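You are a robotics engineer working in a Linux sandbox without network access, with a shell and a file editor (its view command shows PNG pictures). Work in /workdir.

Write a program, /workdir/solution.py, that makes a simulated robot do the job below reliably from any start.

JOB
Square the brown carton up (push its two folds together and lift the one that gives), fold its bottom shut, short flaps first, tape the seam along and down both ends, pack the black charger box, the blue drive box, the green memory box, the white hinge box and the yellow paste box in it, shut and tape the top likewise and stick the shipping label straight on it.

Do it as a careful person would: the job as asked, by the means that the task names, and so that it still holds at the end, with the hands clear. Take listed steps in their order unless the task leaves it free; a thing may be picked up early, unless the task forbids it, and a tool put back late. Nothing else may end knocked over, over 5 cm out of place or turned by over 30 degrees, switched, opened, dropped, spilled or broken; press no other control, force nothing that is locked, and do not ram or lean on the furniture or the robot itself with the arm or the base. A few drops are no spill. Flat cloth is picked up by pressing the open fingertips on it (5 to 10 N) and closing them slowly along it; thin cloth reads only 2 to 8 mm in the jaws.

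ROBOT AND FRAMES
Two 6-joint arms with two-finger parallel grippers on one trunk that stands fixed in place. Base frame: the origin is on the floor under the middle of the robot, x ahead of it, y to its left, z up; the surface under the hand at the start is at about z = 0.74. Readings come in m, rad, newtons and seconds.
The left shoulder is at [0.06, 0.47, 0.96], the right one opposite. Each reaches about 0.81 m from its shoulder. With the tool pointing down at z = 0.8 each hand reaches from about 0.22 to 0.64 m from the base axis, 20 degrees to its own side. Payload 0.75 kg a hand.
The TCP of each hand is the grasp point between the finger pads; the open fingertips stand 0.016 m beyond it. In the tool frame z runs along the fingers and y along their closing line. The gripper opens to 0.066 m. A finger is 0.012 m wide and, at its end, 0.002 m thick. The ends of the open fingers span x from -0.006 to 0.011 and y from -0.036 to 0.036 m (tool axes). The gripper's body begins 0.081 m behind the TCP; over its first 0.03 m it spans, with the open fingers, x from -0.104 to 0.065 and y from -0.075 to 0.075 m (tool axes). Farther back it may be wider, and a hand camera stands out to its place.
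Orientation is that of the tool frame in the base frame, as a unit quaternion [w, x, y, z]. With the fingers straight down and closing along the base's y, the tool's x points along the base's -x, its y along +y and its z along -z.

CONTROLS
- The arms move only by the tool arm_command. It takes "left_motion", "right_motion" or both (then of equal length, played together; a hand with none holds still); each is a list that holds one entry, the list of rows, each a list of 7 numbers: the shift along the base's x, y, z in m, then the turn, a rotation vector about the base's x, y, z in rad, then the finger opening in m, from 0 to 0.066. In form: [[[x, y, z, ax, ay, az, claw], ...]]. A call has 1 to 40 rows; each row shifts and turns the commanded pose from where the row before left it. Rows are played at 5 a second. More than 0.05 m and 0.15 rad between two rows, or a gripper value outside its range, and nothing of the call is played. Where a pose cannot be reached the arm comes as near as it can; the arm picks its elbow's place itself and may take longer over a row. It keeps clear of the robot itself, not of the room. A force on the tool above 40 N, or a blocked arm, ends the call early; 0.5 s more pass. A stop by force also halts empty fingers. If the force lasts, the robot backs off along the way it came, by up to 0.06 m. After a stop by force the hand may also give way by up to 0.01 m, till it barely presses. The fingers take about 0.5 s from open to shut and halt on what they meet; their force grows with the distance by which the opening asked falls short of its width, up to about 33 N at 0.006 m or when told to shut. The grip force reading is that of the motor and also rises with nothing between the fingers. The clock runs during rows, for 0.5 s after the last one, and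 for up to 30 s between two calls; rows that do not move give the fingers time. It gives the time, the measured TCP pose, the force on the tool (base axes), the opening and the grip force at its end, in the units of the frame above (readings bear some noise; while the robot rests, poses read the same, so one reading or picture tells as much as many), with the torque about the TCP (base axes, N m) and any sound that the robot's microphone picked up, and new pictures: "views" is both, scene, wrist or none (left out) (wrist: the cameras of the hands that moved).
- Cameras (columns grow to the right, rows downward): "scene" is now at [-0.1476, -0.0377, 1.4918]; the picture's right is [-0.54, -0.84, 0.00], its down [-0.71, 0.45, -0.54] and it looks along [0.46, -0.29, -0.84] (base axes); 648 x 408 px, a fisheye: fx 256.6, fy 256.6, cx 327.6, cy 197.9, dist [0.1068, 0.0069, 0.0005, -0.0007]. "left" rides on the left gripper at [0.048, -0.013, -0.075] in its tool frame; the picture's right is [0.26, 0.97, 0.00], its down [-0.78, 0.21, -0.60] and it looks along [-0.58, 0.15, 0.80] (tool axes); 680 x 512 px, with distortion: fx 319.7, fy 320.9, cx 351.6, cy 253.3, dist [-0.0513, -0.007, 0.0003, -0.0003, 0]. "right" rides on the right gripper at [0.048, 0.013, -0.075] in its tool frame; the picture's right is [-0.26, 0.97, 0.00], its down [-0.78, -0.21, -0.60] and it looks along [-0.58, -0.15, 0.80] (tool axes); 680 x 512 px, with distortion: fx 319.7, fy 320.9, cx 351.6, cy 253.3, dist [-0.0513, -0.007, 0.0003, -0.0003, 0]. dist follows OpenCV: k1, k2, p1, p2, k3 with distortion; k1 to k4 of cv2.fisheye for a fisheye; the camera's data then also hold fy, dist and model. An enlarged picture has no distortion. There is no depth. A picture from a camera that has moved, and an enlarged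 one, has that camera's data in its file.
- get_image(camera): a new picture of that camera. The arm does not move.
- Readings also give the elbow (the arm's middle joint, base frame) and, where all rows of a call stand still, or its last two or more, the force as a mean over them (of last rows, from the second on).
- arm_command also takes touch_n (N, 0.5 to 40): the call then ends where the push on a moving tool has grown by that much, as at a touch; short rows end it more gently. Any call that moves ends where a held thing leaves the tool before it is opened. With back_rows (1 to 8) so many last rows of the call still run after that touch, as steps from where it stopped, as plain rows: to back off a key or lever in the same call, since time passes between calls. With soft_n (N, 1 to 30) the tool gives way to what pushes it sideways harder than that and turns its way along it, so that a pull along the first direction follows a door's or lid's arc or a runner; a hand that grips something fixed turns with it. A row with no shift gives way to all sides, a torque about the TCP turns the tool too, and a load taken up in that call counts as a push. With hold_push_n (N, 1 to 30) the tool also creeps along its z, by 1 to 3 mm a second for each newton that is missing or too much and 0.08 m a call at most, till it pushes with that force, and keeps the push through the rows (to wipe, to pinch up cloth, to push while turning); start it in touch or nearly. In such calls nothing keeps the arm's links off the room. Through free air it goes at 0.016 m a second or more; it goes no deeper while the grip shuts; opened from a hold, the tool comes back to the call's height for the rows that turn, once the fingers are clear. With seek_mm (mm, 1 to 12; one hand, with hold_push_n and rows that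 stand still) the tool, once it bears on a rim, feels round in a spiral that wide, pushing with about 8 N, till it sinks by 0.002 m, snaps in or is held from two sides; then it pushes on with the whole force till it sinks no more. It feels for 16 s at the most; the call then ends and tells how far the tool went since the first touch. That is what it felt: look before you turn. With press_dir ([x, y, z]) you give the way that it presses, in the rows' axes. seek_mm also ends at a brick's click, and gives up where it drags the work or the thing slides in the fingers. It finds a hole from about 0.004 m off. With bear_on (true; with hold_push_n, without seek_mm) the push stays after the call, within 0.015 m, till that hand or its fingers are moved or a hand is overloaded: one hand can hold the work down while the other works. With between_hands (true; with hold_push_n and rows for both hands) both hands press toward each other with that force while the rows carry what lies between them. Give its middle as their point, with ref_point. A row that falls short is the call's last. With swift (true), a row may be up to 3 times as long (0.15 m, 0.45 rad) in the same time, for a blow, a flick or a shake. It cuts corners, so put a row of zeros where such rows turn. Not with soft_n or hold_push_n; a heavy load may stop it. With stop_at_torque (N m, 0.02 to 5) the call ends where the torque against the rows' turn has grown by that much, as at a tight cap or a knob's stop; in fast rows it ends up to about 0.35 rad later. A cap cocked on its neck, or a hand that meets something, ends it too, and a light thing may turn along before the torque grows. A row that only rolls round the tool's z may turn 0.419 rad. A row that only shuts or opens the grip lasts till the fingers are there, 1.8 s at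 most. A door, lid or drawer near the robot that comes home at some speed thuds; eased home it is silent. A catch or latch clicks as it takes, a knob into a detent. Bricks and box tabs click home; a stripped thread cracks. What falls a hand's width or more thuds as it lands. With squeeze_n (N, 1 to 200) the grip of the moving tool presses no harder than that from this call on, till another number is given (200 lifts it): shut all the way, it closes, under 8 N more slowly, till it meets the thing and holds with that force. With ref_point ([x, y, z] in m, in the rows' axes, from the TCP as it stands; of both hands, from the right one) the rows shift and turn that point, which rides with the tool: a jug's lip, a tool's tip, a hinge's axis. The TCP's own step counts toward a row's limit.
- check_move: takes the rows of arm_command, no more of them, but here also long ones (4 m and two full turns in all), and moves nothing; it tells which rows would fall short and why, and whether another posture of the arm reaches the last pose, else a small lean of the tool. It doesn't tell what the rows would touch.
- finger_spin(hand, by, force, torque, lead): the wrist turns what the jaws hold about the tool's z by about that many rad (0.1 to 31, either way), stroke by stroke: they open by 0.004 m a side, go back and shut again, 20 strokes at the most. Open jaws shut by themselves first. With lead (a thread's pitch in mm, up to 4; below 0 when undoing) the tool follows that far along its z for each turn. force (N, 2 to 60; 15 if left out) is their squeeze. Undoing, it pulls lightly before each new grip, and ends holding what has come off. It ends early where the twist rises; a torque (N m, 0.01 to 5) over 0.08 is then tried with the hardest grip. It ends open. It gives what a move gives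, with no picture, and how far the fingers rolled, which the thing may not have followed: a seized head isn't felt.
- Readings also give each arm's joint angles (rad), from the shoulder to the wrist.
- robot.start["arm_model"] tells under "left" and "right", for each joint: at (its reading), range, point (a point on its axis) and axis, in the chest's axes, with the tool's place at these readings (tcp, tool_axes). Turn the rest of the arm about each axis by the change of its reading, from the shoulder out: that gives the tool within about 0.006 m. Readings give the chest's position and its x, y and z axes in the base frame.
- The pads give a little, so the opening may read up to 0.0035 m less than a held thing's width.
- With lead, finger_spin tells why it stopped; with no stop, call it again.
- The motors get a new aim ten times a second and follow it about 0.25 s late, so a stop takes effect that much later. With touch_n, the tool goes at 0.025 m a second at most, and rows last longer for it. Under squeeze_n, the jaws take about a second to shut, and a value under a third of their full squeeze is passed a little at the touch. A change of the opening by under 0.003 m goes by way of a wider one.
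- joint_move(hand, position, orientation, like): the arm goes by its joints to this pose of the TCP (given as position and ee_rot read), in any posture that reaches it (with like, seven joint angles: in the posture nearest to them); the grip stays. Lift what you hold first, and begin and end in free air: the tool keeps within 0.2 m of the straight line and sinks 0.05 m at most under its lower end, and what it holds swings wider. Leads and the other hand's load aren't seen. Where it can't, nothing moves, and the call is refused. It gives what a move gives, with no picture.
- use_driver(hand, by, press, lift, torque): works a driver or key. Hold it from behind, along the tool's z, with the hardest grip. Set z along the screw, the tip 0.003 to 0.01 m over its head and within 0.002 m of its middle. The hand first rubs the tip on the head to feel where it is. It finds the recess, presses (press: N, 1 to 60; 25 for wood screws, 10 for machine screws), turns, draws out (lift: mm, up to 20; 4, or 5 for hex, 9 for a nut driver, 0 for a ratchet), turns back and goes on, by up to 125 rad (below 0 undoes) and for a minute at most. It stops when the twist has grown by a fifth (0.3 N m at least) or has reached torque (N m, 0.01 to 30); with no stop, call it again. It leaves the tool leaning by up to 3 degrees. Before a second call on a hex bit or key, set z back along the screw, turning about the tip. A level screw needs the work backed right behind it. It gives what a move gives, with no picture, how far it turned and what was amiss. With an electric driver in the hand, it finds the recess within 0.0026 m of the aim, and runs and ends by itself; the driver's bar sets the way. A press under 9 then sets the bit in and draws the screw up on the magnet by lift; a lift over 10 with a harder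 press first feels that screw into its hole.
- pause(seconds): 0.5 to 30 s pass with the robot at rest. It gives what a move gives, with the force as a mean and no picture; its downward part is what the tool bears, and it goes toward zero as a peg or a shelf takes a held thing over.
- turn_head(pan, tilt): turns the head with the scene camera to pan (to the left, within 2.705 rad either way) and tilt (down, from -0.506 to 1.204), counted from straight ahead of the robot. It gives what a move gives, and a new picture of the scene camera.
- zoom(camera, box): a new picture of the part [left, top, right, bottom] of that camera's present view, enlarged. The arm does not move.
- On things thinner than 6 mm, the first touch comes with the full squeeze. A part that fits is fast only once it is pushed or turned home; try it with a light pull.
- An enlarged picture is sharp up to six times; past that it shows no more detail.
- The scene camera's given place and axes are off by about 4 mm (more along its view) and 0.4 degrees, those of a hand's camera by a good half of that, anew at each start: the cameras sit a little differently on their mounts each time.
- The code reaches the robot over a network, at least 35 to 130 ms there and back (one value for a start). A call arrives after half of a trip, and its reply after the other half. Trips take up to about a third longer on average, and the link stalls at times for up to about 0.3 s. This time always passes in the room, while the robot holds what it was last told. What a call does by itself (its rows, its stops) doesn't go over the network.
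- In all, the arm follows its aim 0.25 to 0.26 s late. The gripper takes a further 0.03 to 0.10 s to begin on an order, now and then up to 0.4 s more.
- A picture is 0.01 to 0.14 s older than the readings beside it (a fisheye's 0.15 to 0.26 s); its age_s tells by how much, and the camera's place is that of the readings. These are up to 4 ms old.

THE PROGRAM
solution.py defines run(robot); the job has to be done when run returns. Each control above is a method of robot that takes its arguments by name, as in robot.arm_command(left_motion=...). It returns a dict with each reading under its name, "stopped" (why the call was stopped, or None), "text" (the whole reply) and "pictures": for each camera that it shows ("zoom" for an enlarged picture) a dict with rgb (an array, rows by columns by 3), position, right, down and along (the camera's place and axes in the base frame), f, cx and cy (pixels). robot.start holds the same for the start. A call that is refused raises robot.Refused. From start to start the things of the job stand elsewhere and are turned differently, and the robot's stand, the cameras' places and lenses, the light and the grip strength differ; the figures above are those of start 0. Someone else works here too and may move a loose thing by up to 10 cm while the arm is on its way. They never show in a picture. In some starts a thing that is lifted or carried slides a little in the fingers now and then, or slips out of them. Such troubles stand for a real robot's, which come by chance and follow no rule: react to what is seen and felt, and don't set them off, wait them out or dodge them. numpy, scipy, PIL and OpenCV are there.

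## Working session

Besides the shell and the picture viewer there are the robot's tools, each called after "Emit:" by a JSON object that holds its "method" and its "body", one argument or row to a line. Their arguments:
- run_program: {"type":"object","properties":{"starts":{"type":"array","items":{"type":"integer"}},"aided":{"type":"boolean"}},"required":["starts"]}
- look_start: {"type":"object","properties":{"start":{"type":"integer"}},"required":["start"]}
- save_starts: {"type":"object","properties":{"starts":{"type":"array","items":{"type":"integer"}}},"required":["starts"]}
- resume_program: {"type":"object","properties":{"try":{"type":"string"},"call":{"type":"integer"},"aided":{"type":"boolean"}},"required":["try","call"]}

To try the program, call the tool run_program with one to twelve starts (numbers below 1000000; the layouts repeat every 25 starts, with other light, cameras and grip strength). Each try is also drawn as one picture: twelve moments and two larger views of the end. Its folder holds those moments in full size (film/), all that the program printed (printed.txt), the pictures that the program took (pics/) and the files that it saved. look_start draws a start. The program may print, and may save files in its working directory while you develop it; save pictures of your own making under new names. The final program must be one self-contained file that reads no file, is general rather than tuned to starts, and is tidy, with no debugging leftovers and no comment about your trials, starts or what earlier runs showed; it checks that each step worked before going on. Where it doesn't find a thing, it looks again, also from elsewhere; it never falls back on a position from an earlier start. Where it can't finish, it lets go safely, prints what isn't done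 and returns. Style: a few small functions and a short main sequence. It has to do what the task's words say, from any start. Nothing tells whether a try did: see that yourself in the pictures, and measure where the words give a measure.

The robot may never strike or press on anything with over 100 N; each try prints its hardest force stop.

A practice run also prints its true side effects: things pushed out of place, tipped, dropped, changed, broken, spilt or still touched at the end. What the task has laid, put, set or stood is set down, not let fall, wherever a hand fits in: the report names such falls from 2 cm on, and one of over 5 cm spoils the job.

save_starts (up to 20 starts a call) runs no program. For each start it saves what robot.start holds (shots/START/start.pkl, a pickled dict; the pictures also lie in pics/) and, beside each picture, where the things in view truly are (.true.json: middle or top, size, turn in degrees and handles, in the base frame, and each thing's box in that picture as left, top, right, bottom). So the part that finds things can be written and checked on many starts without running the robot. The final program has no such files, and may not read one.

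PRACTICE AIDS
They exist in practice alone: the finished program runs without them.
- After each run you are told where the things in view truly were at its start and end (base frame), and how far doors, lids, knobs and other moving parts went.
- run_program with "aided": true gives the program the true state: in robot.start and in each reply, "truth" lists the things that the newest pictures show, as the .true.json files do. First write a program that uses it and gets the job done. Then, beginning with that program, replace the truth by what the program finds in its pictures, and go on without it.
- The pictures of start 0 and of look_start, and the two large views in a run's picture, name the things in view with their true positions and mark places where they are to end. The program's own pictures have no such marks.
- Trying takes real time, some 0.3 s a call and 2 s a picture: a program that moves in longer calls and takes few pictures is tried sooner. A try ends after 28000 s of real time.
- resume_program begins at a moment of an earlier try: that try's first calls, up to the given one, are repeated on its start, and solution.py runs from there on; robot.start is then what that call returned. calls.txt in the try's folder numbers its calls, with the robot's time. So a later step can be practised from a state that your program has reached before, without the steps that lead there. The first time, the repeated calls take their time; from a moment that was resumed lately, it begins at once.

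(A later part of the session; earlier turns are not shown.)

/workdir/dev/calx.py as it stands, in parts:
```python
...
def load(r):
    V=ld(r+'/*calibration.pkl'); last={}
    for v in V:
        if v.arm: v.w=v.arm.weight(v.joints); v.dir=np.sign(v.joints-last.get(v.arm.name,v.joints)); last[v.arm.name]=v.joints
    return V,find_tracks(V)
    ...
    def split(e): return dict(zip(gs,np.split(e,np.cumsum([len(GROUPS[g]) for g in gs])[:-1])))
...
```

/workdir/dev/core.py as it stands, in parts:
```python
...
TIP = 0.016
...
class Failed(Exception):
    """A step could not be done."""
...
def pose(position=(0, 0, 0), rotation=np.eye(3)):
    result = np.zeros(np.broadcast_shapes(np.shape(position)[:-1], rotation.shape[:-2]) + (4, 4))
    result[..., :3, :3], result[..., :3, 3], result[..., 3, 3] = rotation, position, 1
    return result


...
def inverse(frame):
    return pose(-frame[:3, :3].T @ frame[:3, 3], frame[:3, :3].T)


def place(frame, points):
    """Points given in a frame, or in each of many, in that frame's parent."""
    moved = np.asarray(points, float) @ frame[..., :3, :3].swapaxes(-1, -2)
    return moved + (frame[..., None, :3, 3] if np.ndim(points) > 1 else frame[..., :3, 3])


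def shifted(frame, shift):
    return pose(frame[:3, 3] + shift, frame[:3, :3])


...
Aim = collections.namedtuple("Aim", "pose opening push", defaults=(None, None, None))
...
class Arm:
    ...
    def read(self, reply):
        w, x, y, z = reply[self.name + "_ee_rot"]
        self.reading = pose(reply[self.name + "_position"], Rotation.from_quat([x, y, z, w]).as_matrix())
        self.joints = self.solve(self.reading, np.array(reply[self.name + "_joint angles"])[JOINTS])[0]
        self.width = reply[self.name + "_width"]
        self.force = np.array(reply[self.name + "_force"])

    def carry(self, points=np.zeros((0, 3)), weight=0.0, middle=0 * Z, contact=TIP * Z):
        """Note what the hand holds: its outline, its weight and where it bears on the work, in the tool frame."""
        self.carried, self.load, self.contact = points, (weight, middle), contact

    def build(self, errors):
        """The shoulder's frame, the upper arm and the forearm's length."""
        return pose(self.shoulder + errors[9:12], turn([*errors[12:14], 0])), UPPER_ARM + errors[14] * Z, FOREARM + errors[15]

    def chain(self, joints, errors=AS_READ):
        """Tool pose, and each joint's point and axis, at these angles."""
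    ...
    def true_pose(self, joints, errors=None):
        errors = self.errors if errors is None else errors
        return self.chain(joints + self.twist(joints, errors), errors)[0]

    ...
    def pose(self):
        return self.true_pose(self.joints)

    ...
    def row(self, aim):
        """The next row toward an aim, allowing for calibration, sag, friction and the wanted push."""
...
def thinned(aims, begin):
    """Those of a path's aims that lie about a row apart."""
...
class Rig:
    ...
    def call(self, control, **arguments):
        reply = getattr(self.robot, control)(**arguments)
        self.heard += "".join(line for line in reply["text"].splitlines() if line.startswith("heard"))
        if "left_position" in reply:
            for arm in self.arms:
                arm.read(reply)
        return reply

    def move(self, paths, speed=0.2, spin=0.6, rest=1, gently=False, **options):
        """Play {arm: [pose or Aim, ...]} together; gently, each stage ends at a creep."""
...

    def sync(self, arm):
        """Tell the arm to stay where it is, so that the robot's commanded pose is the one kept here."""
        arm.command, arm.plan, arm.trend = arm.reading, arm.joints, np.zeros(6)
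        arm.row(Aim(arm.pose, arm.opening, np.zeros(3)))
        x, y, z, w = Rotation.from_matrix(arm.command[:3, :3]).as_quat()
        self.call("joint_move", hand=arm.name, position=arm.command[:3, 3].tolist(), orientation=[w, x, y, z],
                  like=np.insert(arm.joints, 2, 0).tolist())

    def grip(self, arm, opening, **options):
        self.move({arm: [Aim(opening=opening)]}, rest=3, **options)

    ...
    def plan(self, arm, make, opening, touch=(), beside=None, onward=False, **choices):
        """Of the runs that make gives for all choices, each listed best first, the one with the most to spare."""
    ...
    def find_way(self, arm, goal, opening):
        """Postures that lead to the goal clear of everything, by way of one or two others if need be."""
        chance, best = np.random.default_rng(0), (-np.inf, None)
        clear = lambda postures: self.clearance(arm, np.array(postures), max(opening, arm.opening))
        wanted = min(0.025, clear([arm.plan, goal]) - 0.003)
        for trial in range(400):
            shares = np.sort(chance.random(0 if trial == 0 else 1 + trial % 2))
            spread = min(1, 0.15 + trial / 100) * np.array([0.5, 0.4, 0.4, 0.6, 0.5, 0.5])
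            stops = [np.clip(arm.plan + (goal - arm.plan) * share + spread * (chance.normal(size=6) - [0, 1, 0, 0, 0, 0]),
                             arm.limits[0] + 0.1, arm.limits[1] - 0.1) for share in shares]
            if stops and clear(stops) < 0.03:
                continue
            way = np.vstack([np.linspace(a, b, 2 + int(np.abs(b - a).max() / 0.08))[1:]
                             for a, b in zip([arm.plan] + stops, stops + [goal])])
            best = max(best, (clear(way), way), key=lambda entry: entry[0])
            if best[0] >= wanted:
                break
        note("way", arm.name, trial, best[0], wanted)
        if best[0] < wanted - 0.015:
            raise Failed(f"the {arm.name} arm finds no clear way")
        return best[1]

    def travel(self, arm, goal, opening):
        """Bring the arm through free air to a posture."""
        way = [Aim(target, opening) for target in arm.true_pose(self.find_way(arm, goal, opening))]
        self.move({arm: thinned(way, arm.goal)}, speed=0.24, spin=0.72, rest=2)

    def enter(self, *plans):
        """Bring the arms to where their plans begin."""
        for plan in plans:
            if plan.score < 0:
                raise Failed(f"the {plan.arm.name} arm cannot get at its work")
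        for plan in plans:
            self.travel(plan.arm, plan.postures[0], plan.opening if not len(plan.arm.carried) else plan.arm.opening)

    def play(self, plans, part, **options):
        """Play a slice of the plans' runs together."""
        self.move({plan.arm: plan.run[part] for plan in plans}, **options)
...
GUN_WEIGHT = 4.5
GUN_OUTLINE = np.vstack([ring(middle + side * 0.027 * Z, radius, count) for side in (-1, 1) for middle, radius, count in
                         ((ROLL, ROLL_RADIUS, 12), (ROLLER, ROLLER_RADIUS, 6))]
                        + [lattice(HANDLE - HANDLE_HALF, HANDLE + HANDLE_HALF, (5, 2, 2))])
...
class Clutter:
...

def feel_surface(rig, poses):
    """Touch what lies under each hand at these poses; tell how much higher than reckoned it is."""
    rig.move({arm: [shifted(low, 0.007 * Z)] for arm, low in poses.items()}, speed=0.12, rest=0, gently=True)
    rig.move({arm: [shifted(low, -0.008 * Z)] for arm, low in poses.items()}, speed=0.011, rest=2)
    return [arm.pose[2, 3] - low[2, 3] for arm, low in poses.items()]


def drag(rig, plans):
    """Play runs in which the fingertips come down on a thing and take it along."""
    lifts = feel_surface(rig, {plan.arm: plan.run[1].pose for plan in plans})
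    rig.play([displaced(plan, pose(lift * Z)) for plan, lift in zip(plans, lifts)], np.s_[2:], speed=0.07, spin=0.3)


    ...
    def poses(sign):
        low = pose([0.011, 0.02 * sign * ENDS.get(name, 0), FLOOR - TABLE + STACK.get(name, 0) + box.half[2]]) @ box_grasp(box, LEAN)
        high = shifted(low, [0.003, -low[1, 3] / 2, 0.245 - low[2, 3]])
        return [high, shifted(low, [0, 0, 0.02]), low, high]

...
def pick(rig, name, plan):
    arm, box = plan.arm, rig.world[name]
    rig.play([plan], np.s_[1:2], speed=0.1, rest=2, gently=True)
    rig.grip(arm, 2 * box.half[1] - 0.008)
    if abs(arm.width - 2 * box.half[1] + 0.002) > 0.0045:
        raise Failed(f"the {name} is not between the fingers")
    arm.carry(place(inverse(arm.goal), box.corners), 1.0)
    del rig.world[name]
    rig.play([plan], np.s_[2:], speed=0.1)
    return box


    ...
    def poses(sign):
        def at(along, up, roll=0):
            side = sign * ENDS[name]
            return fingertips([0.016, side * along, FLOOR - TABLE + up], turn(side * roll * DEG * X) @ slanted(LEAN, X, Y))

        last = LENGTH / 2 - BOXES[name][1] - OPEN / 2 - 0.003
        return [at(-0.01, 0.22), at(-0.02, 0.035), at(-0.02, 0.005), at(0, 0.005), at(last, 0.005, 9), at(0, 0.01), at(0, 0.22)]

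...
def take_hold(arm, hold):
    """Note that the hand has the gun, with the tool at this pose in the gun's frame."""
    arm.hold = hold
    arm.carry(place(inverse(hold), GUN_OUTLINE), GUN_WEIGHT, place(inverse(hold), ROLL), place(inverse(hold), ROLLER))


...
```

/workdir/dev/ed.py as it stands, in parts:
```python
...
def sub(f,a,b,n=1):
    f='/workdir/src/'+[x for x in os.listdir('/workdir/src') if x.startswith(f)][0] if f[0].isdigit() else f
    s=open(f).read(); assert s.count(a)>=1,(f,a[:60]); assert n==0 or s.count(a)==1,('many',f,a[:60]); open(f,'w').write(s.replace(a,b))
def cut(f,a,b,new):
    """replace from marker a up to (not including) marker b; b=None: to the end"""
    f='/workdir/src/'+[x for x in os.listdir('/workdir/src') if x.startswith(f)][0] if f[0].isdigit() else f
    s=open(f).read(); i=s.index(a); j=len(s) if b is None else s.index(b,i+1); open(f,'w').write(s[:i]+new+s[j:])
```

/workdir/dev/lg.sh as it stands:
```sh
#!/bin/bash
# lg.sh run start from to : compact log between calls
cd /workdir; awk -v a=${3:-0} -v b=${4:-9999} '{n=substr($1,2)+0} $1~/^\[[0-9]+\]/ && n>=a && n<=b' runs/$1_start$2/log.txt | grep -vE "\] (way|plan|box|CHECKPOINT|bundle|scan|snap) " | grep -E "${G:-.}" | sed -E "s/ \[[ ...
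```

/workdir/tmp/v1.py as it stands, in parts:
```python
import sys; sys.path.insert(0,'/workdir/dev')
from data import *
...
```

```bash
cd /workdir; sed -n 135,153p src/20_robot.py; cat dev/ed.py
```

```text
    def follow(self, runs, onward):
        """The postures along runs of poses, for each way to begin them, and each one's least margin in rad."""
        first = wrap(self.posture(runs[:, 0], self.plan)[0])
        postures, margin = [first[None] if onward else np.array([first, wrap(flipped(first))])], np.inf
        for targets in runs.swapaxes(0, 1):
            joints, spare = self.posture(targets, postures[-1])
            inside = np.minimum(joints - self.limits[0], self.limits[1] - joints).min(-1)
            steady = 0.8 - np.abs(joints - postures[-1]).max(-1)
            bent = joints[..., 4] * np.sign(postures[0][..., 4]) - 0.1
            margin = np.minimum(margin, np.min([inside, 15 * spare - 0.05 + 0 * inside, steady, bent], axis=0))
            postures.append(joints)
        return np.stack(postures[1:], -2), margin

    def outline(self, joints, opening):
        """Points along the links, on the gripper's body, and on the fingers and their load."""
        tool, points, _ = self.chain(joints + self.errors[:6], self.errors)
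        links = np.concatenate([np.linspace(points[..., 1, :], points[..., 2, :], 6, axis=-2)[..., 2:, :],
                                np.linspace(points[..., 2, :], points[..., 3, :], 9, axis=-2)[..., 1:, :]], -2)
        finger = FINGER + opening / 2 * Y
import os
os.chdir('/workdir')
def sub(f,a,b,n=1):
    f='/workdir/src/'+[x for x in os.listdir('/workdir/src') if x.startswith(f)][0] if f[0].isdigit() else f
    s=open(f).read(); assert s.count(a)>=1,(f,a[:60]); assert n==0 or s.count(a)==1,('many',f,a[:60]); open(f,'w').write(s.replace(a,b))
def cut(f,a,b,new):
    """replace from marker a up to (not including) marker b; b=None: to the end"""
    f='/workdir/src/'+[x for x in os.listdir('/workdir/src') if x.startswith(f)][0] if f[0].isdigit() else f
    s=open(f).read(); i=s.index(a); j=len(s) if b is None else s.index(b,i+1); open(f,'w').write(s[:i]+new+s[j:])
```

```bash
cd /workdir; cat > tmp/f1.py <<'E'
import re,glob,numpy as np
for d in sorted(glob.glob('/workdir/runs/070_start*')):
    L=open(d+'/log.txt').read().split('\n'); out=[]
    for l in L:
        if re.match(r'\[\d+\] t\d+ ',l):
            for m in re.finditer(r'([LR]) p\[([^\]]*)\] e\[([^\]]*)\] r\S+ F\[([^\]]*)\]',l):
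                p,e,F=[np.array(m.group(k).split(),float) for k in (2,3,4)]
                if p[2]<.80 and e[2]>=3 and abs(F[2])>9: out.append('%s%d/%d'%(m.group(1),e[2],F[2]))
    print(d[-7:],*out[:14])
E
python3 tmp/f1.py; G="." W=200 dev/lg.sh 070 14 40 62
```

```text
start10 L8/11 L8/14 L16/10 R9/17 R8/19 L6/13 R11/24 R12/20 L7/11 R3/17 R13/10 R10/13 R11/12 R11/11
start12 L9/16 R9/26 R12/31
start14 L9/22 R9/33
start18 L8/18 R8/29
start19 L8/16 R8/19
_start2 L9/16 R8/26 R8/35 R9/31 L8/19 L8/11 L9/36 R13/12
start20
start21 L9/15 R9/36 L9/14 R9/36
start24 R9/13 R8/11 L16/13 R7/32 L10/12 R8/15 L6/12 R6/13 R6/10 L10/15 L8/10 L8/10 L9/10 L8/11
_start3 R8/25 R9/26 R10/20 L8/14
_start5 L9/13 R11/24
_start6 L8/15 R9/32 R9/26 R10/20
[42] STEP 0 square the carton up
[42] room .2912
[43] t70 L p[.324 .109 .844] e[-1 0 -1] F[1 0 2] w5.0 
[44] t73 R p[.383 -.334 .859] e[-1 -1 0] F[0 -1 2] w30.0 
[45] SEE carton h .10 .47 moved -1 0 0 .2 err ? lean 88 {rw: 2.0, lw: 2.0, bw: 178.0, rbf: -.0, ltf: .0, lbf: .0}
[46] t76 L p[.324 .101 .761] e[-1 1 -1] F[-1 2 2] w5.0 R p[.382 -.333 .767] e[-2 0 0] F[0 -1 1] w30.0 
[47] t79 L p[.326 .098 .756] e[2 -2 9] F[2 -1 0] w5.0 R p[.381 -.333 .762] e[-2 -1 9] F[-1 -1 5] w30.0 stopped in row 9 (right hand): the force on the tool passed its limit at 44 N (the readings are f
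[48] t80 L p[.326 .098 .756] e[0 0 0] F[0 0 0] w5.0 R p[.381 -.334 .762] e[-3 -1 9] F[3 1 -3] w30.3 
[49] t81 L p[.326 .098 .756] e[0 0 0] F[0 -1 0] w5.0 R p[.381 -.333 .762] e[0 0 0] F[0 0 1] w30.3 
[49] TROUBLE a move was cut short (stopped in row 9 (right hand): the force on the tool passed its limit at 44 N (the readings are from after the stop); the commanded pose is now the measured one)
[50] t82 L p[.326 .098 .756] e[0 0 0] F[1 -1 1] w5.0 R p[.381 -.333 .762] e[0 0 0] F[0 1 0] w30.3 
[51] t83 L p[.326 .095 .759] e[0 -2 3] F[-1 -1 1] w16.2 
[52] t85 L p[.323 .114 .812] e[0 1 0] F[2 -3 -2] w16.8 
[53] t89 L p[.347 .496 1.115] e[0 0 -1] F[0 0 -2] w65.7 
[54] t90 L p[.347 .496 1.115] e[0 0 -1] F[0 0 -2] w65.7 R p[.381 -.334 .762] e[0 0 0] F[-1 0 -1] w30.2 
[55] t91 R p[.382 -.331 .764] e[0 3 2] F[-1 2 2] w41.4 
[56] t93 R p[.378 -.344 .82 ] e[-1 1 0] F[2 0 -2] w42.0 
[57] t96 R p[.344 -.501 1.117] e[0 1 0] F[-1 0 -2] w65.8 
[57] room .3026
[58] t104 L p[.304 .107 .846] e[-1 0 1] F[0 0 1] w3.3 
[59] t107 R p[.383 -.332 .859] e[-1 0 0] F[1 0 2] w30.0 
[61] SEE carton lh .13 .44 moved 1 -3 0 .2 err 3 2 0 .3 lean 88 {rw: 2.0, lw: 2.0, bw: 178.0, lbf: .0, rbf: -.0, btf: .0, bbf: .0}
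[62] t113 L p[.307 .096 .762] e[-1 1 0] F[-1 2 3] w3.3 R p[.383 -.335 .768] e[-1 0 0] F[0 0 1] w30.0 
```

```bash
cd /workdir; cat > tmp/e1.py <<'E'
import sys; sys.path.insert(0,'/workdir/dev')
from ed import *
# --- robot layer
cut('20','    def carry(self','    def build(self','''    def carry(self, points=np.zeros((0, 3)), up=0 * Z, weight=0.0, middle=0 * Z, contact=TIP * Z):
        """Note what the hand holds, in the tool frame: its outline, its upper side, its weight and where it bears on the work."""
        self.carried, self.up, self.load, self.contact = points, up, (weight, middle), contact

''')
cut('20','    def sync(self','    def grip(self','''    def hop(self, arm, joints):
        """Send the arm to a posture by its joints; the robot's commanded pose is then the one kept here."""
        arm.command, arm.plan, arm.trend = arm.chain(joints)[0], joints, np.zeros(6)
        arm.row(Aim(arm.true_pose(joints), arm.opening, np.zeros(3)))
        x, y, z, w = Rotation.from_matrix(arm.command[:3, :3]).as_quat()
        self.call("joint_move", hand=arm.name, position=arm.command[:3, 3].tolist(), orientation=[w, x, y, z],
                  like=np.insert(joints, 2, 0).tolist())

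    def sync(self, arm):
        """Tell the arm to stay where it is."""
        self.hop(arm, arm.joints)

''')
sub('20','''        reply = getattr(self.robot, control)(**arguments)
''','''        try:
            reply = getattr(self.robot, control)(**arguments)
        except self.robot.Refused as refusal:
            raise Failed(f"the robot refused a call ({refusal})") from None
''')
sub('20','''        """Postures that lead to the goal clear of everything, by way of one or two others if need be."""
''','''        """Postures that lead to the goal clear of everything, by way of one or two others if need be, and overturn no load."""
''')
sub('20','''        wanted = min(0.025, clear([arm.plan, goal]) - 0.003)
''','''        upright = lambda postures: (arm.true_pose(np.array(postures))[:, 2, :3] @ arm.up).min()
        wanted, lowest = min(0.025, clear([arm.plan, goal]) - 0.003), min(0.65, upright([arm.plan, goal])) - 0.15
''')
sub('20','''            if stops and clear(stops) < 0.03:''','''            if stops and (upright(stops) < lowest or clear(stops) < 0.03):''')
sub('20','''            best = max(best, (clear(way), way), key=lambda entry: entry[0])
''','''            best = max(best, (clear(way) - 0.05 * max(0, lowest - upright(way)), way), key=lambda entry: entry[0])
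''')
cut('20','    def travel(self','    def enter(self','''    def travel(self, arm, goal, opening):
        """Bring the arm through free air to a posture; rows of poses cannot take it through a straight wrist."""
        way = self.find_way(arm, goal, opening)
        straight = np.abs(way[:, 4]) < 0.25 * (np.sign(way[:, 4]) != np.sign(arm.plan[4])).any()
        straight[1:] |= straight[:-1]
        straight[0] = False
        for part in np.split(np.arange(len(way)), np.flatnonzero(np.diff(straight)) + 1):
            if straight[part[0]]:
                for joints in way[part[::-6][::-1]]:
                    self.hop(arm, joints)
            else:
                aims = [Aim(target, opening) for target in arm.true_pose(way[part])]
                self.move({arm: thinned(aims, arm.goal)}, speed=0.24, spin=0.72, rest=2)

''')
sub('65','arm.carry(place(inverse(arm.goal), box.corners), 1.0)','arm.carry(place(inverse(arm.goal), box.corners), arm.goal[2, :3], 1.0)')
sub('70','arm.carry(place(inverse(hold), GUN_OUTLINE), GUN_WEIGHT,','arm.carry(place(inverse(hold), GUN_OUTLINE), hold[2, :3], GUN_WEIGHT,')
cut('60','def feel_surface','def drag(','''def feel_surface(rig, poses):
    """Touch what lies under each hand at these poses; tell how much higher than reckoned it is."""
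    rig.move({arm: [shifted(low, 0.009 * Z)] for arm, low in poses.items()}, speed=0.12, rest=0, gently=True)
    free = poses
    for depth in (0.001, 0.004, 0.007):
        if free:
            rig.move({arm: [shifted(low, -depth * Z)] for arm, low in free.items()}, speed=0.011, rest=2)
        free = {arm: low for arm, low in free.items() if arm.pose[2, 3] < arm.goal[2, 3] + 0.0025}
    return [arm.pose[2, 3] - low[2, 3] for arm, low in poses.items()]


''')
E
python3 tmp/e1.py; grep -n "Refused" -r dev/*.py | head -3; G="." W=220 dev/lg.sh 070 2 95 175 | grep -v "SEE carton" | tail -62
```

```text
[116] SEE held h .13 .37 moved -9 -5 -2 3.6 err -5 4 2 2.7
[117] t305 R p[.553 -.404 1.112] e[0 5 -2] F[6 -1 -3] w19.6 
[117] ROLL want [3. -99. 28.] got [4. -93. 28.] w19.6 T-.06 
[118] t306 R p[.551 -.401 1.106] e[1 3 -4] F[5 -1 1] w19.4 
[118] ROLL want [3. -107. 12.] got [4. -104. 9.] w19.4 T.44 
[119] t307 R p[.551 -.401 1.104] e[1 3 -6] F[5 -1 1] w19.2 
[119] ROLL want [3. -109. 11.] got [3. -107. 5.] w19.2 T.46 
[120] t308 R p[.551 -.4 1.103] e[1 4 -7] F[6 0 1] w19.1 heard: rip
[120] ROLL want [3. -110. 10.] got [3. -109. 2.] w19.1 T.44 rip
[121] t312 R p[.515 -.344 1.126] e[3 1 -5] F[-2 0 -5] w19.1 heard: rip
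[121] ROLL want [3. -54. 21.] got [6. -55. 16.] w19.1 T-.20 rip
[122] t314 L p[.353 -.14 1.003] e[-1 1 0] F[0 -2 -2] w66.0 
[123] t321 L p[.416 -.078 .989] e[2 2 -2] F[1 -1 2] w.0 
[124] t324 L p[.417 -.08 .95 ] e[2 1 4] F[3 -2 17] w.0 
[127] SEE held h .12 .36 moved -12 9 12 5.7 err 1 0 -2 3.0
[128] t326 R p[.495 -.317 1.134] e[1 0 -3] F[5 0 -2] w19.1 
[128] ROLL want [3. -35. 21.] got [3. -34. 18.] w19.1 T-.01 
[129] t328 R p[.495 -.314 1.132] e[1 2 -1] F[3 0 3] w19.1 heard: rip
[129] ROLL want [3. -39. 14.] got [6. -36. 14.] w19.1 T.48 rip
[130] t335 R p[.362 -.109 1.149] e[0 2 -1] F[-1 -4 0] w19.1 heard: rip, rip, rip, rip, rip
[131] t342 R p[.258 .053 1.05 ] e[1 2 -3] F[1 -6 -4] w19.1 heard: rip, rip
[131] ROLL want [3. 142. -8.] got [5. 143. -11.] w19.1 T.44 rip, rip, rip, rip, rip rip, rip
[132] SEE held h .22 .52 moved 3 1 -3 2.8 err 5 -2 -1 .6
[133] t343 R p[.261 .046 1.049] e[1 1 -2] F[-2 9 -4] w18.8 
[133] ROLL want [3. 132. -9.] got [5. 133. -11.] w18.8 T.50 
[134] t344 R p[.262 .045 1.046] e[2 0 -5] F[-3 0 -5] w19.5 heard: rip
[134] ROLL want [3. 127. -2.] got [4. 127. -8.] w19.5 T1.26 rip
[135] t346 R p[.264 .044 1.029] e[5 -1 -1] F[0 1 -6] w19.1 heard: rip
[135] ROLL want [3. 140. -40.] got [5. 137. -41.] w19.1 T.26 rip
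[136] t350 R p[.286 .008 1.189] e[1 3 -3] F[0 -7 -7] w19.0 heard: snap
[136] ROLL want [3. 182. 61.] got [4. 184. 58.] w19.0 T.24 snap
[136] laid [True, True, True, True]
[137] t353 L p[.417 -.079 .993] e[2 1 1] F[0 0 -3] w.0 
[138] t359 R p[.337 -.359 1.328] e[2 2 -1] F[2 2 0] w18.8 
[139] t364 R p[.4 -.531 .949] e[-1 2 -2] F[0 0 -3] w18.8 
[140] t370 R p[.344 -.544 .756] e[4 -1 8] F[-6 -1 35] w18.7 
[141] t371 R p[.346 -.555 .756] e[5 -12 9] F[-4 -9 31] w43.5 
[142] t373 R p[.343 -.544 .867] e[2 -1 -1] F[0 -1 -3] w44.8 
[143] t377 L p[.347 .502 1.117] e[2 2 -1] F[2 -1 1] w66.0 
[144] t385 R p[.346 -.499 1.118] e[0 2 0] F[0 0 -2] w65.5 
[147] SEE tape rh .47 .58 moved 5 -0 0 .1 err -1 -1 0 .1
[149] t391 L p[.245 -.022 1.032] e[-1 0 -1] F[-2 5 -1] w66.0 
[151] t396 L p[.346 .5 1.116] e[1 0 -2] F[3 0 2] w66.0 
[152] t402 R p[.487 -.368 1.089] e[1 1 0] F[-4 -1 -2] w65.5 
[154] t408 R p[.346 -.499 1.116] e[0 1 -2] F[1 0 0] w65.5 
[155] STEP 5 lay it down
[155] room .2949
[156] t418 R p[.503 -.374 .93 ] e[1 0 0] F[-5 0 2] w.0 
[157] t425 L p[.304 -.067 .923] e[-2 0 1] F[0 -1 1] w59.8 
[160] t429 L p[.319 -.085 .882] e[0 2 1] F[-1 4 2] w59.8 R p[.493 -.348 .889] e[1 2 0] F[0 0 2] w.0 
[161] t431 L p[.33 -.102 .882] e[-1 1 1] F[-8 13 5] w59.6 R p[.483 -.336 .889] e[2 -3 0] F[9 -9 -2] w.0 
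[162] t436 L p[.373 -.08 .851] e[-2 2 -8] F[-4 12 2] w60.0 R p[.421 -.353 .86 ] e[1 -1 -1] F[3 -9 0] w.0 
[163] t439 L p[.376 -.08 .836] e[1 1 -3] F[-2 4 1] w60.3 R p[.423 -.354 .84 ] e[3 -2 -1] F[-2 -2 0] w.0 
[164] t440 L p[.366 -.042 .877] e[-1 0 -2] F[2 -3 -3] w60.3 R p[.43 -.391 .881] e[2 0 0] F[0 0 -3] w.0 
[165] t446 L p[.347 .501 1.117] e[2 1 -1] F[1 -1 -2] w66.1 
[166] t454 R p[.348 -.499 1.118] e[2 1 0] F[0 0 -2] w65.8 
[168] STEP 6 stand it up
[168] room .355
[169] t462 R p[.434 -.39 .903] e[0 2 -2] F[1 0 1] w.0 
[170] t469 L p[.364 -.032 .891] e[-2 1 -2] F[0 0 1] w60.0 
[174] t471 L p[.373 -.056 .853] e[1 2 -1] F[-2 2 3] w60.0 R p[.432 -.364 .864] e[2 4 -1] F[0 0 1] w.0 
[175] t473 L p[.377 -.076 .854] e[2 2 0] F[-4 14 3] w60.3 R p[.427 -.349 .863] e[0 -2 -1] F[3 -12 -2] w.0 
```

```bash
cd /workdir; grep -h "left the tool" runs/*/log.txt | cut -c1-420; grep -l "left the tool" runs/*/log.txt; grep -n "left the tool" -B6 -A8 runs/070_start5/log.txt | grep -vE "\] (way|plan|box)" | cut -c1-220; cat runs/070_start5/printed.txt | tail -5; ls runs/070_start5 | grep -v -E "pkl|png" 
```

```text
[71] t146  R p[ 0.702 -0.527  0.779] e[ 2 -3 19] r0.7 F[4 0 4] w24.0   stopped in row 9 (right hand): the held thing left the tool; the commanded pose is now the measured one
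[72] TROUBLE a move was cut short (stopped in row 9 (right hand): the held thing left the tool; the commanded pose is now the measured one)
runs/070_start5/log.txt
159-[66] SEE yellow r 0.32 0.66 moved -1 0 0 0.2 err -1 2 0 0.1
160-[67] t136  R p[ 0.64  -0.29   0.758] e[-2  1 -2] r0.5 F[-7 -2  3] w51.4  
161-[68] t138  R p[ 0.641 -0.29   0.758] e[-1  1 -2] r0.4 F[-5 -1  3] w30.8  
162-[69] t139  R p[ 0.641 -0.29   0.835] e[-1  1  0] r0.4 F[-1  0 -3] w30.8  
164-[70] t143  R p[ 0.701 -0.526  0.836] e[ 1 -2  1] r0.3 F[1 0 0] w30.8 [-0.1  1.   0.8  0.   1.1 -0. ] 
165:[71] t146  R p[ 0.702 -0.527  0.779] e[ 2 -3 19] r0.7 F[4 0 4] w24.0   stopped in row 9 (right hand): the held thing left the tool; the commanded pose is now the measured one
166-[72] t147  L p[0.347 0.5   1.121] e[1 1 4] r0.8 F[0 0 1] w65.7 [-0.1 -0.4  1.7  0.   1.5 -0.1] R p[ 0.702 -0.527  0.78 ] e[1 0 1] r0.2 F[ 4  1 -1] w24.0 [-0.1  1.1  0.8  0.   0.9 -0. ] 
167:[72] TROUBLE a move was cut short (stopped in row 9 (right hand): the held thing left the tool; the commanded pose is now the measured one)
168-[73] t148  L p[0.347 0.5   1.121] e[0 0 0] r0.0 F[1 0 0] w65.7 [-0.1 -0.4  1.7  0.   1.5 -0.1] R p[ 0.702 -0.527  0.781] e[1 0 1] r0.4 F[5 0 0] w24.0 [-0.1  1.1  0.8  0.   0.9 -0. ] 
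ERR step 0 call 89 the carton is no longer where it was ['persist', '<lambda>', 'square_up', 'approach']
calls.txt
film
log.txt
pics
printed.txt
solution.py
```

```bash
cd /workdir; for s in 2 3 5 6 10 12 14 18 19 20 21 24; do echo "$s: $(grep -h TROUBLE runs/070_start$s/log.txt | sed -E 's/TROUBLE //; s/a move was cut short//; s/\(the readings.*//; s/stopped in row//; s/the force on the tool passed its limit//' | cut -c1-70 | head -6 | tr '\n' ';')"; done; cat dev/data.py | cut -c1-200; grep -h "snap step0[234]" runs/070_start*/log.txt | cut -c1-10,70-260 | head -8
```

```text
2: [367]  ( 25 (right hand):  at 50 N ;
3: [298]  (out of reach);[305]  (out of reach);
5: [72]  ( 9 (right hand): the held thing left the tool; the commanded po;[80] the right arm cannot get at its work;[89] the carton is no longer where it was;
6: [89]  (out of reach);[187]  (out of reach);
10: [323] the yellow paste box is no longer where it was;[339] the yellow paste box is no longer where it was;
12: [141]  ( 2 (right hand):  at 46 N ;
14: [49]  ( 9 (right hand):  at 44 N ;[66]  ( 2 (right hand):  at 41 N ;[81]  ( 8 (right hand):  at 44 N ;
18: [140]  ( 25 (right hand):  at 46 N ;
19: [132]  (out of reach);
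20: [50]  ( 8 (right hand):  at 46 N ;[66]  ( 9 (right hand):  at 41 N ;[82]  ( 8 (right hand):  at 44 N ;
21: [50]  ( 8 (right hand):  at 46 N ;[67]  ( 2 (right hand):  at 40 N ;[146]  ( 7 (right hand): the arm was blocked (hand on something outsid;
24: [175]  (out of reach);[254] the blue drive box cannot be got hold of;[300] the blue drive box cannot be got hold of;[346] the blue drive box cannot be got hold of;[443] the black charger box cannot be got hold of;[489] the black charger box cannot be got hold of;
"""dataset access: from data import *"""
import sys; sys.path.insert(0,'/workdir/dev')
from dv import *
STARTS=[i for i in range(25) if i!=19]
def dataset(i):
    d=glob.glob(f'/workdir/runs/06[78]_start{i}')[0]
    rig=thaw(d+'/ck_47.pkl'); cal=thaw(glob.glob(d+'/*_calibration.pkl')[0]); sur=thaw(d+'/047_survey.pkl')
    rig.left.errors,rig.right.errors,rig.head_errors=np.split(pickle.load(open('/workdir/dev/newerr.pkl','rb'))[i],[22,44])
    for v in cal+sur:
        if v.arm:
            v.arm=rig.left if v.arm.side>0 else rig.right; v.pose=v.arm.camera_pose(v,v.arm.errors)
        else: v.pose=v.told@pose(rig.head_errors[:3],turn(rig.head_errors[3:]))
    T={**layout_truth(i),**json.load(open(d+'/truth.json'))}
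    return rig,cal,sur,T
def virtual(views,pts,size=648):
    """a synthetic scene zoom from tiles that share one eye"""
    eye=views[0].eye; r=unit(np.array(pts)-eye); al=unit(r.mean(0)); right=unit(np.cross(al,Z)); down=np.cross(al,right)
    q=np.c_[r@right,r@down]/(r@al)[:,None]; f=size/2/np.abs(q).max()
    v=View(dict(rgb=np.zeros((size,size,3),np.uint8),f=f,cx=size/2-.5,cy=size/2-.5,right=right,down=down,along=al,position=eye))
    P=eye+v.rays(np.stack(np.meshgrid(np.arange(size),np.arange(size)),-1).astype(float))
    for t in views[::-1]:
        m=t.shows(P); s=t.focal[0]/f; im=cv2.GaussianBlur(t.rgb,(0,0),0.4*s) if s>1.3 else t.rgb
        v.rgb[m]=t.sample(P,im)[m]
    v.balance=views[0].balance; v.arm=None
    return v
def balance(views):
    P=lattice([.25,-.5,TABLE],[.65,.25,TABLE],(20,30,1))
    for v in views: v.balance=0; v.blind=[]; v.__dict__.pop('tones',None)
    t=np.vstack([v.tones_at(v.pixels(P)[None])[0] for v in views]); t=t[tinted(t,(3.5,.08,.15),(5.5,.35,.5))>.5]; b=np.median(t,0)
    for v in views: v.balance=b; del v.tones
    return b
def show(v,look,frame,col=(255,0,255),im=None):
    im=v.rgb.copy() if im is None else im; eye=place(inverse(frame),v.eye)
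    seen=~np.any([s.hides(eye,look.edges[:,0]) for s in look.solids],0)
    for u in v.pixels(place(frame,look.edges[seen,0])):
        if np.abs(u).max()<5000: cv2.circle(im,tuple(int(x) for x in np.round(u*16)),14,col,-1,cv2.LINE_AA,4)
    return im
BLIND=np.vstack([FINGER*[1.15,1.15,1],lattice([-.03,-.004,-.062],[.03,.03,-.062],(2,2,1))])
def prepared(i):
    rig,cal,sur,T=dataset(i); b=balance(sur)
    for v in cal:
        if not v.arm: v.balance=b; v.blind=[]
    for a in rig.arms:
        vs=[v for v in cal if v.arm is a]; balance(vs)
        for v in vs:
            tool=v.pose@inverse(v.seat); v.blind=[place(tool,(BLIND+OPEN/2*Y)*[1,s,1]) for s in (1,-1)]
    return rig,cal,sur,T

def fake(i):
    """a rig whose head zooms are made from the dataset's tiles"""
    rig,cal,sur,T=prepared(i); rig.heard=""; rig.balance=collections.defaultdict(float,head=sur[0].balance); rig.head_errors=np.zeros(6)
    def call(control,**k):
        v=virtual(sur,rig._pts); P=v.pose
        return {'pictures':{'zoom':dict(rgb=v.rgb,f=v.focal[0],cx=v.centre[0],cy=v.centre[1],position=P[:3,3],right=P[:3,0],down=P[:3,1],along=P[:3,2])}}
    def survey(pts): rig._pts=pts; return Rig.survey(rig,pts)
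    rig.call=call; rig.survey=survey
    return rig,cal,T
def true_frames(T):
    F={k:level(*T[k]['centre'],T[k]['yaw']*DEG) for k in BOXES}
    t=T['brown carton']; F['carton']=level(*t['centre'][:2],TABLE,(t['yaw']+90)*DEG)
    t=T['red tape gun']; F['tape gun']=level(*t['centre'][:2],TABLE,t['yaw']*DEG)
    t=T['shipping label']; F['label feeder']=level(*t['centre'],(t['yaw']+90)*DEG)@pose(-LABEL_SEAT)
    return F
[108] snap.004]) {'fbf': 0.2, 'rbf': 93.0, 'rw': 88.0, 'bbf': 0.0, 'lbf': 90.1, 'rtf': 0.0}
[119] snap004]) {'fbf': 53.0, 'rbf': 92.9, 'rw': 87.9, 'bbf': 53.1, 'lbf': 90.1, 'rtf': 0.0}
[171] snap004]) {'fbf': 90.2, 'rbf': 92.8, 'rw': 88.1, 'lbf': 90.5, 'bbf': 90.3, 'ftf': 0.2}
[88] snap 004]) {'fbf': 0.0, 'rbf': 94.1, 'rw': 89.1}
[99] snap 004]) {'fbf': 53.0, 'rbf': 94.0, 'rw': 87.9}
[88] snap 004]) {'fbf': -0.7, 'rbf': 95.9, 'rw': 87.8, 'bbf': -1.3}
[99] snap 004]) {'fbf': 53.1, 'rbf': 93.7, 'rw': 87.9, 'bbf': 53.1}
[86] snap 004]) {'fbf': 0.1, 'rbf': 93.3, 'rw': 89.1, 'bbf': 0.0}
```

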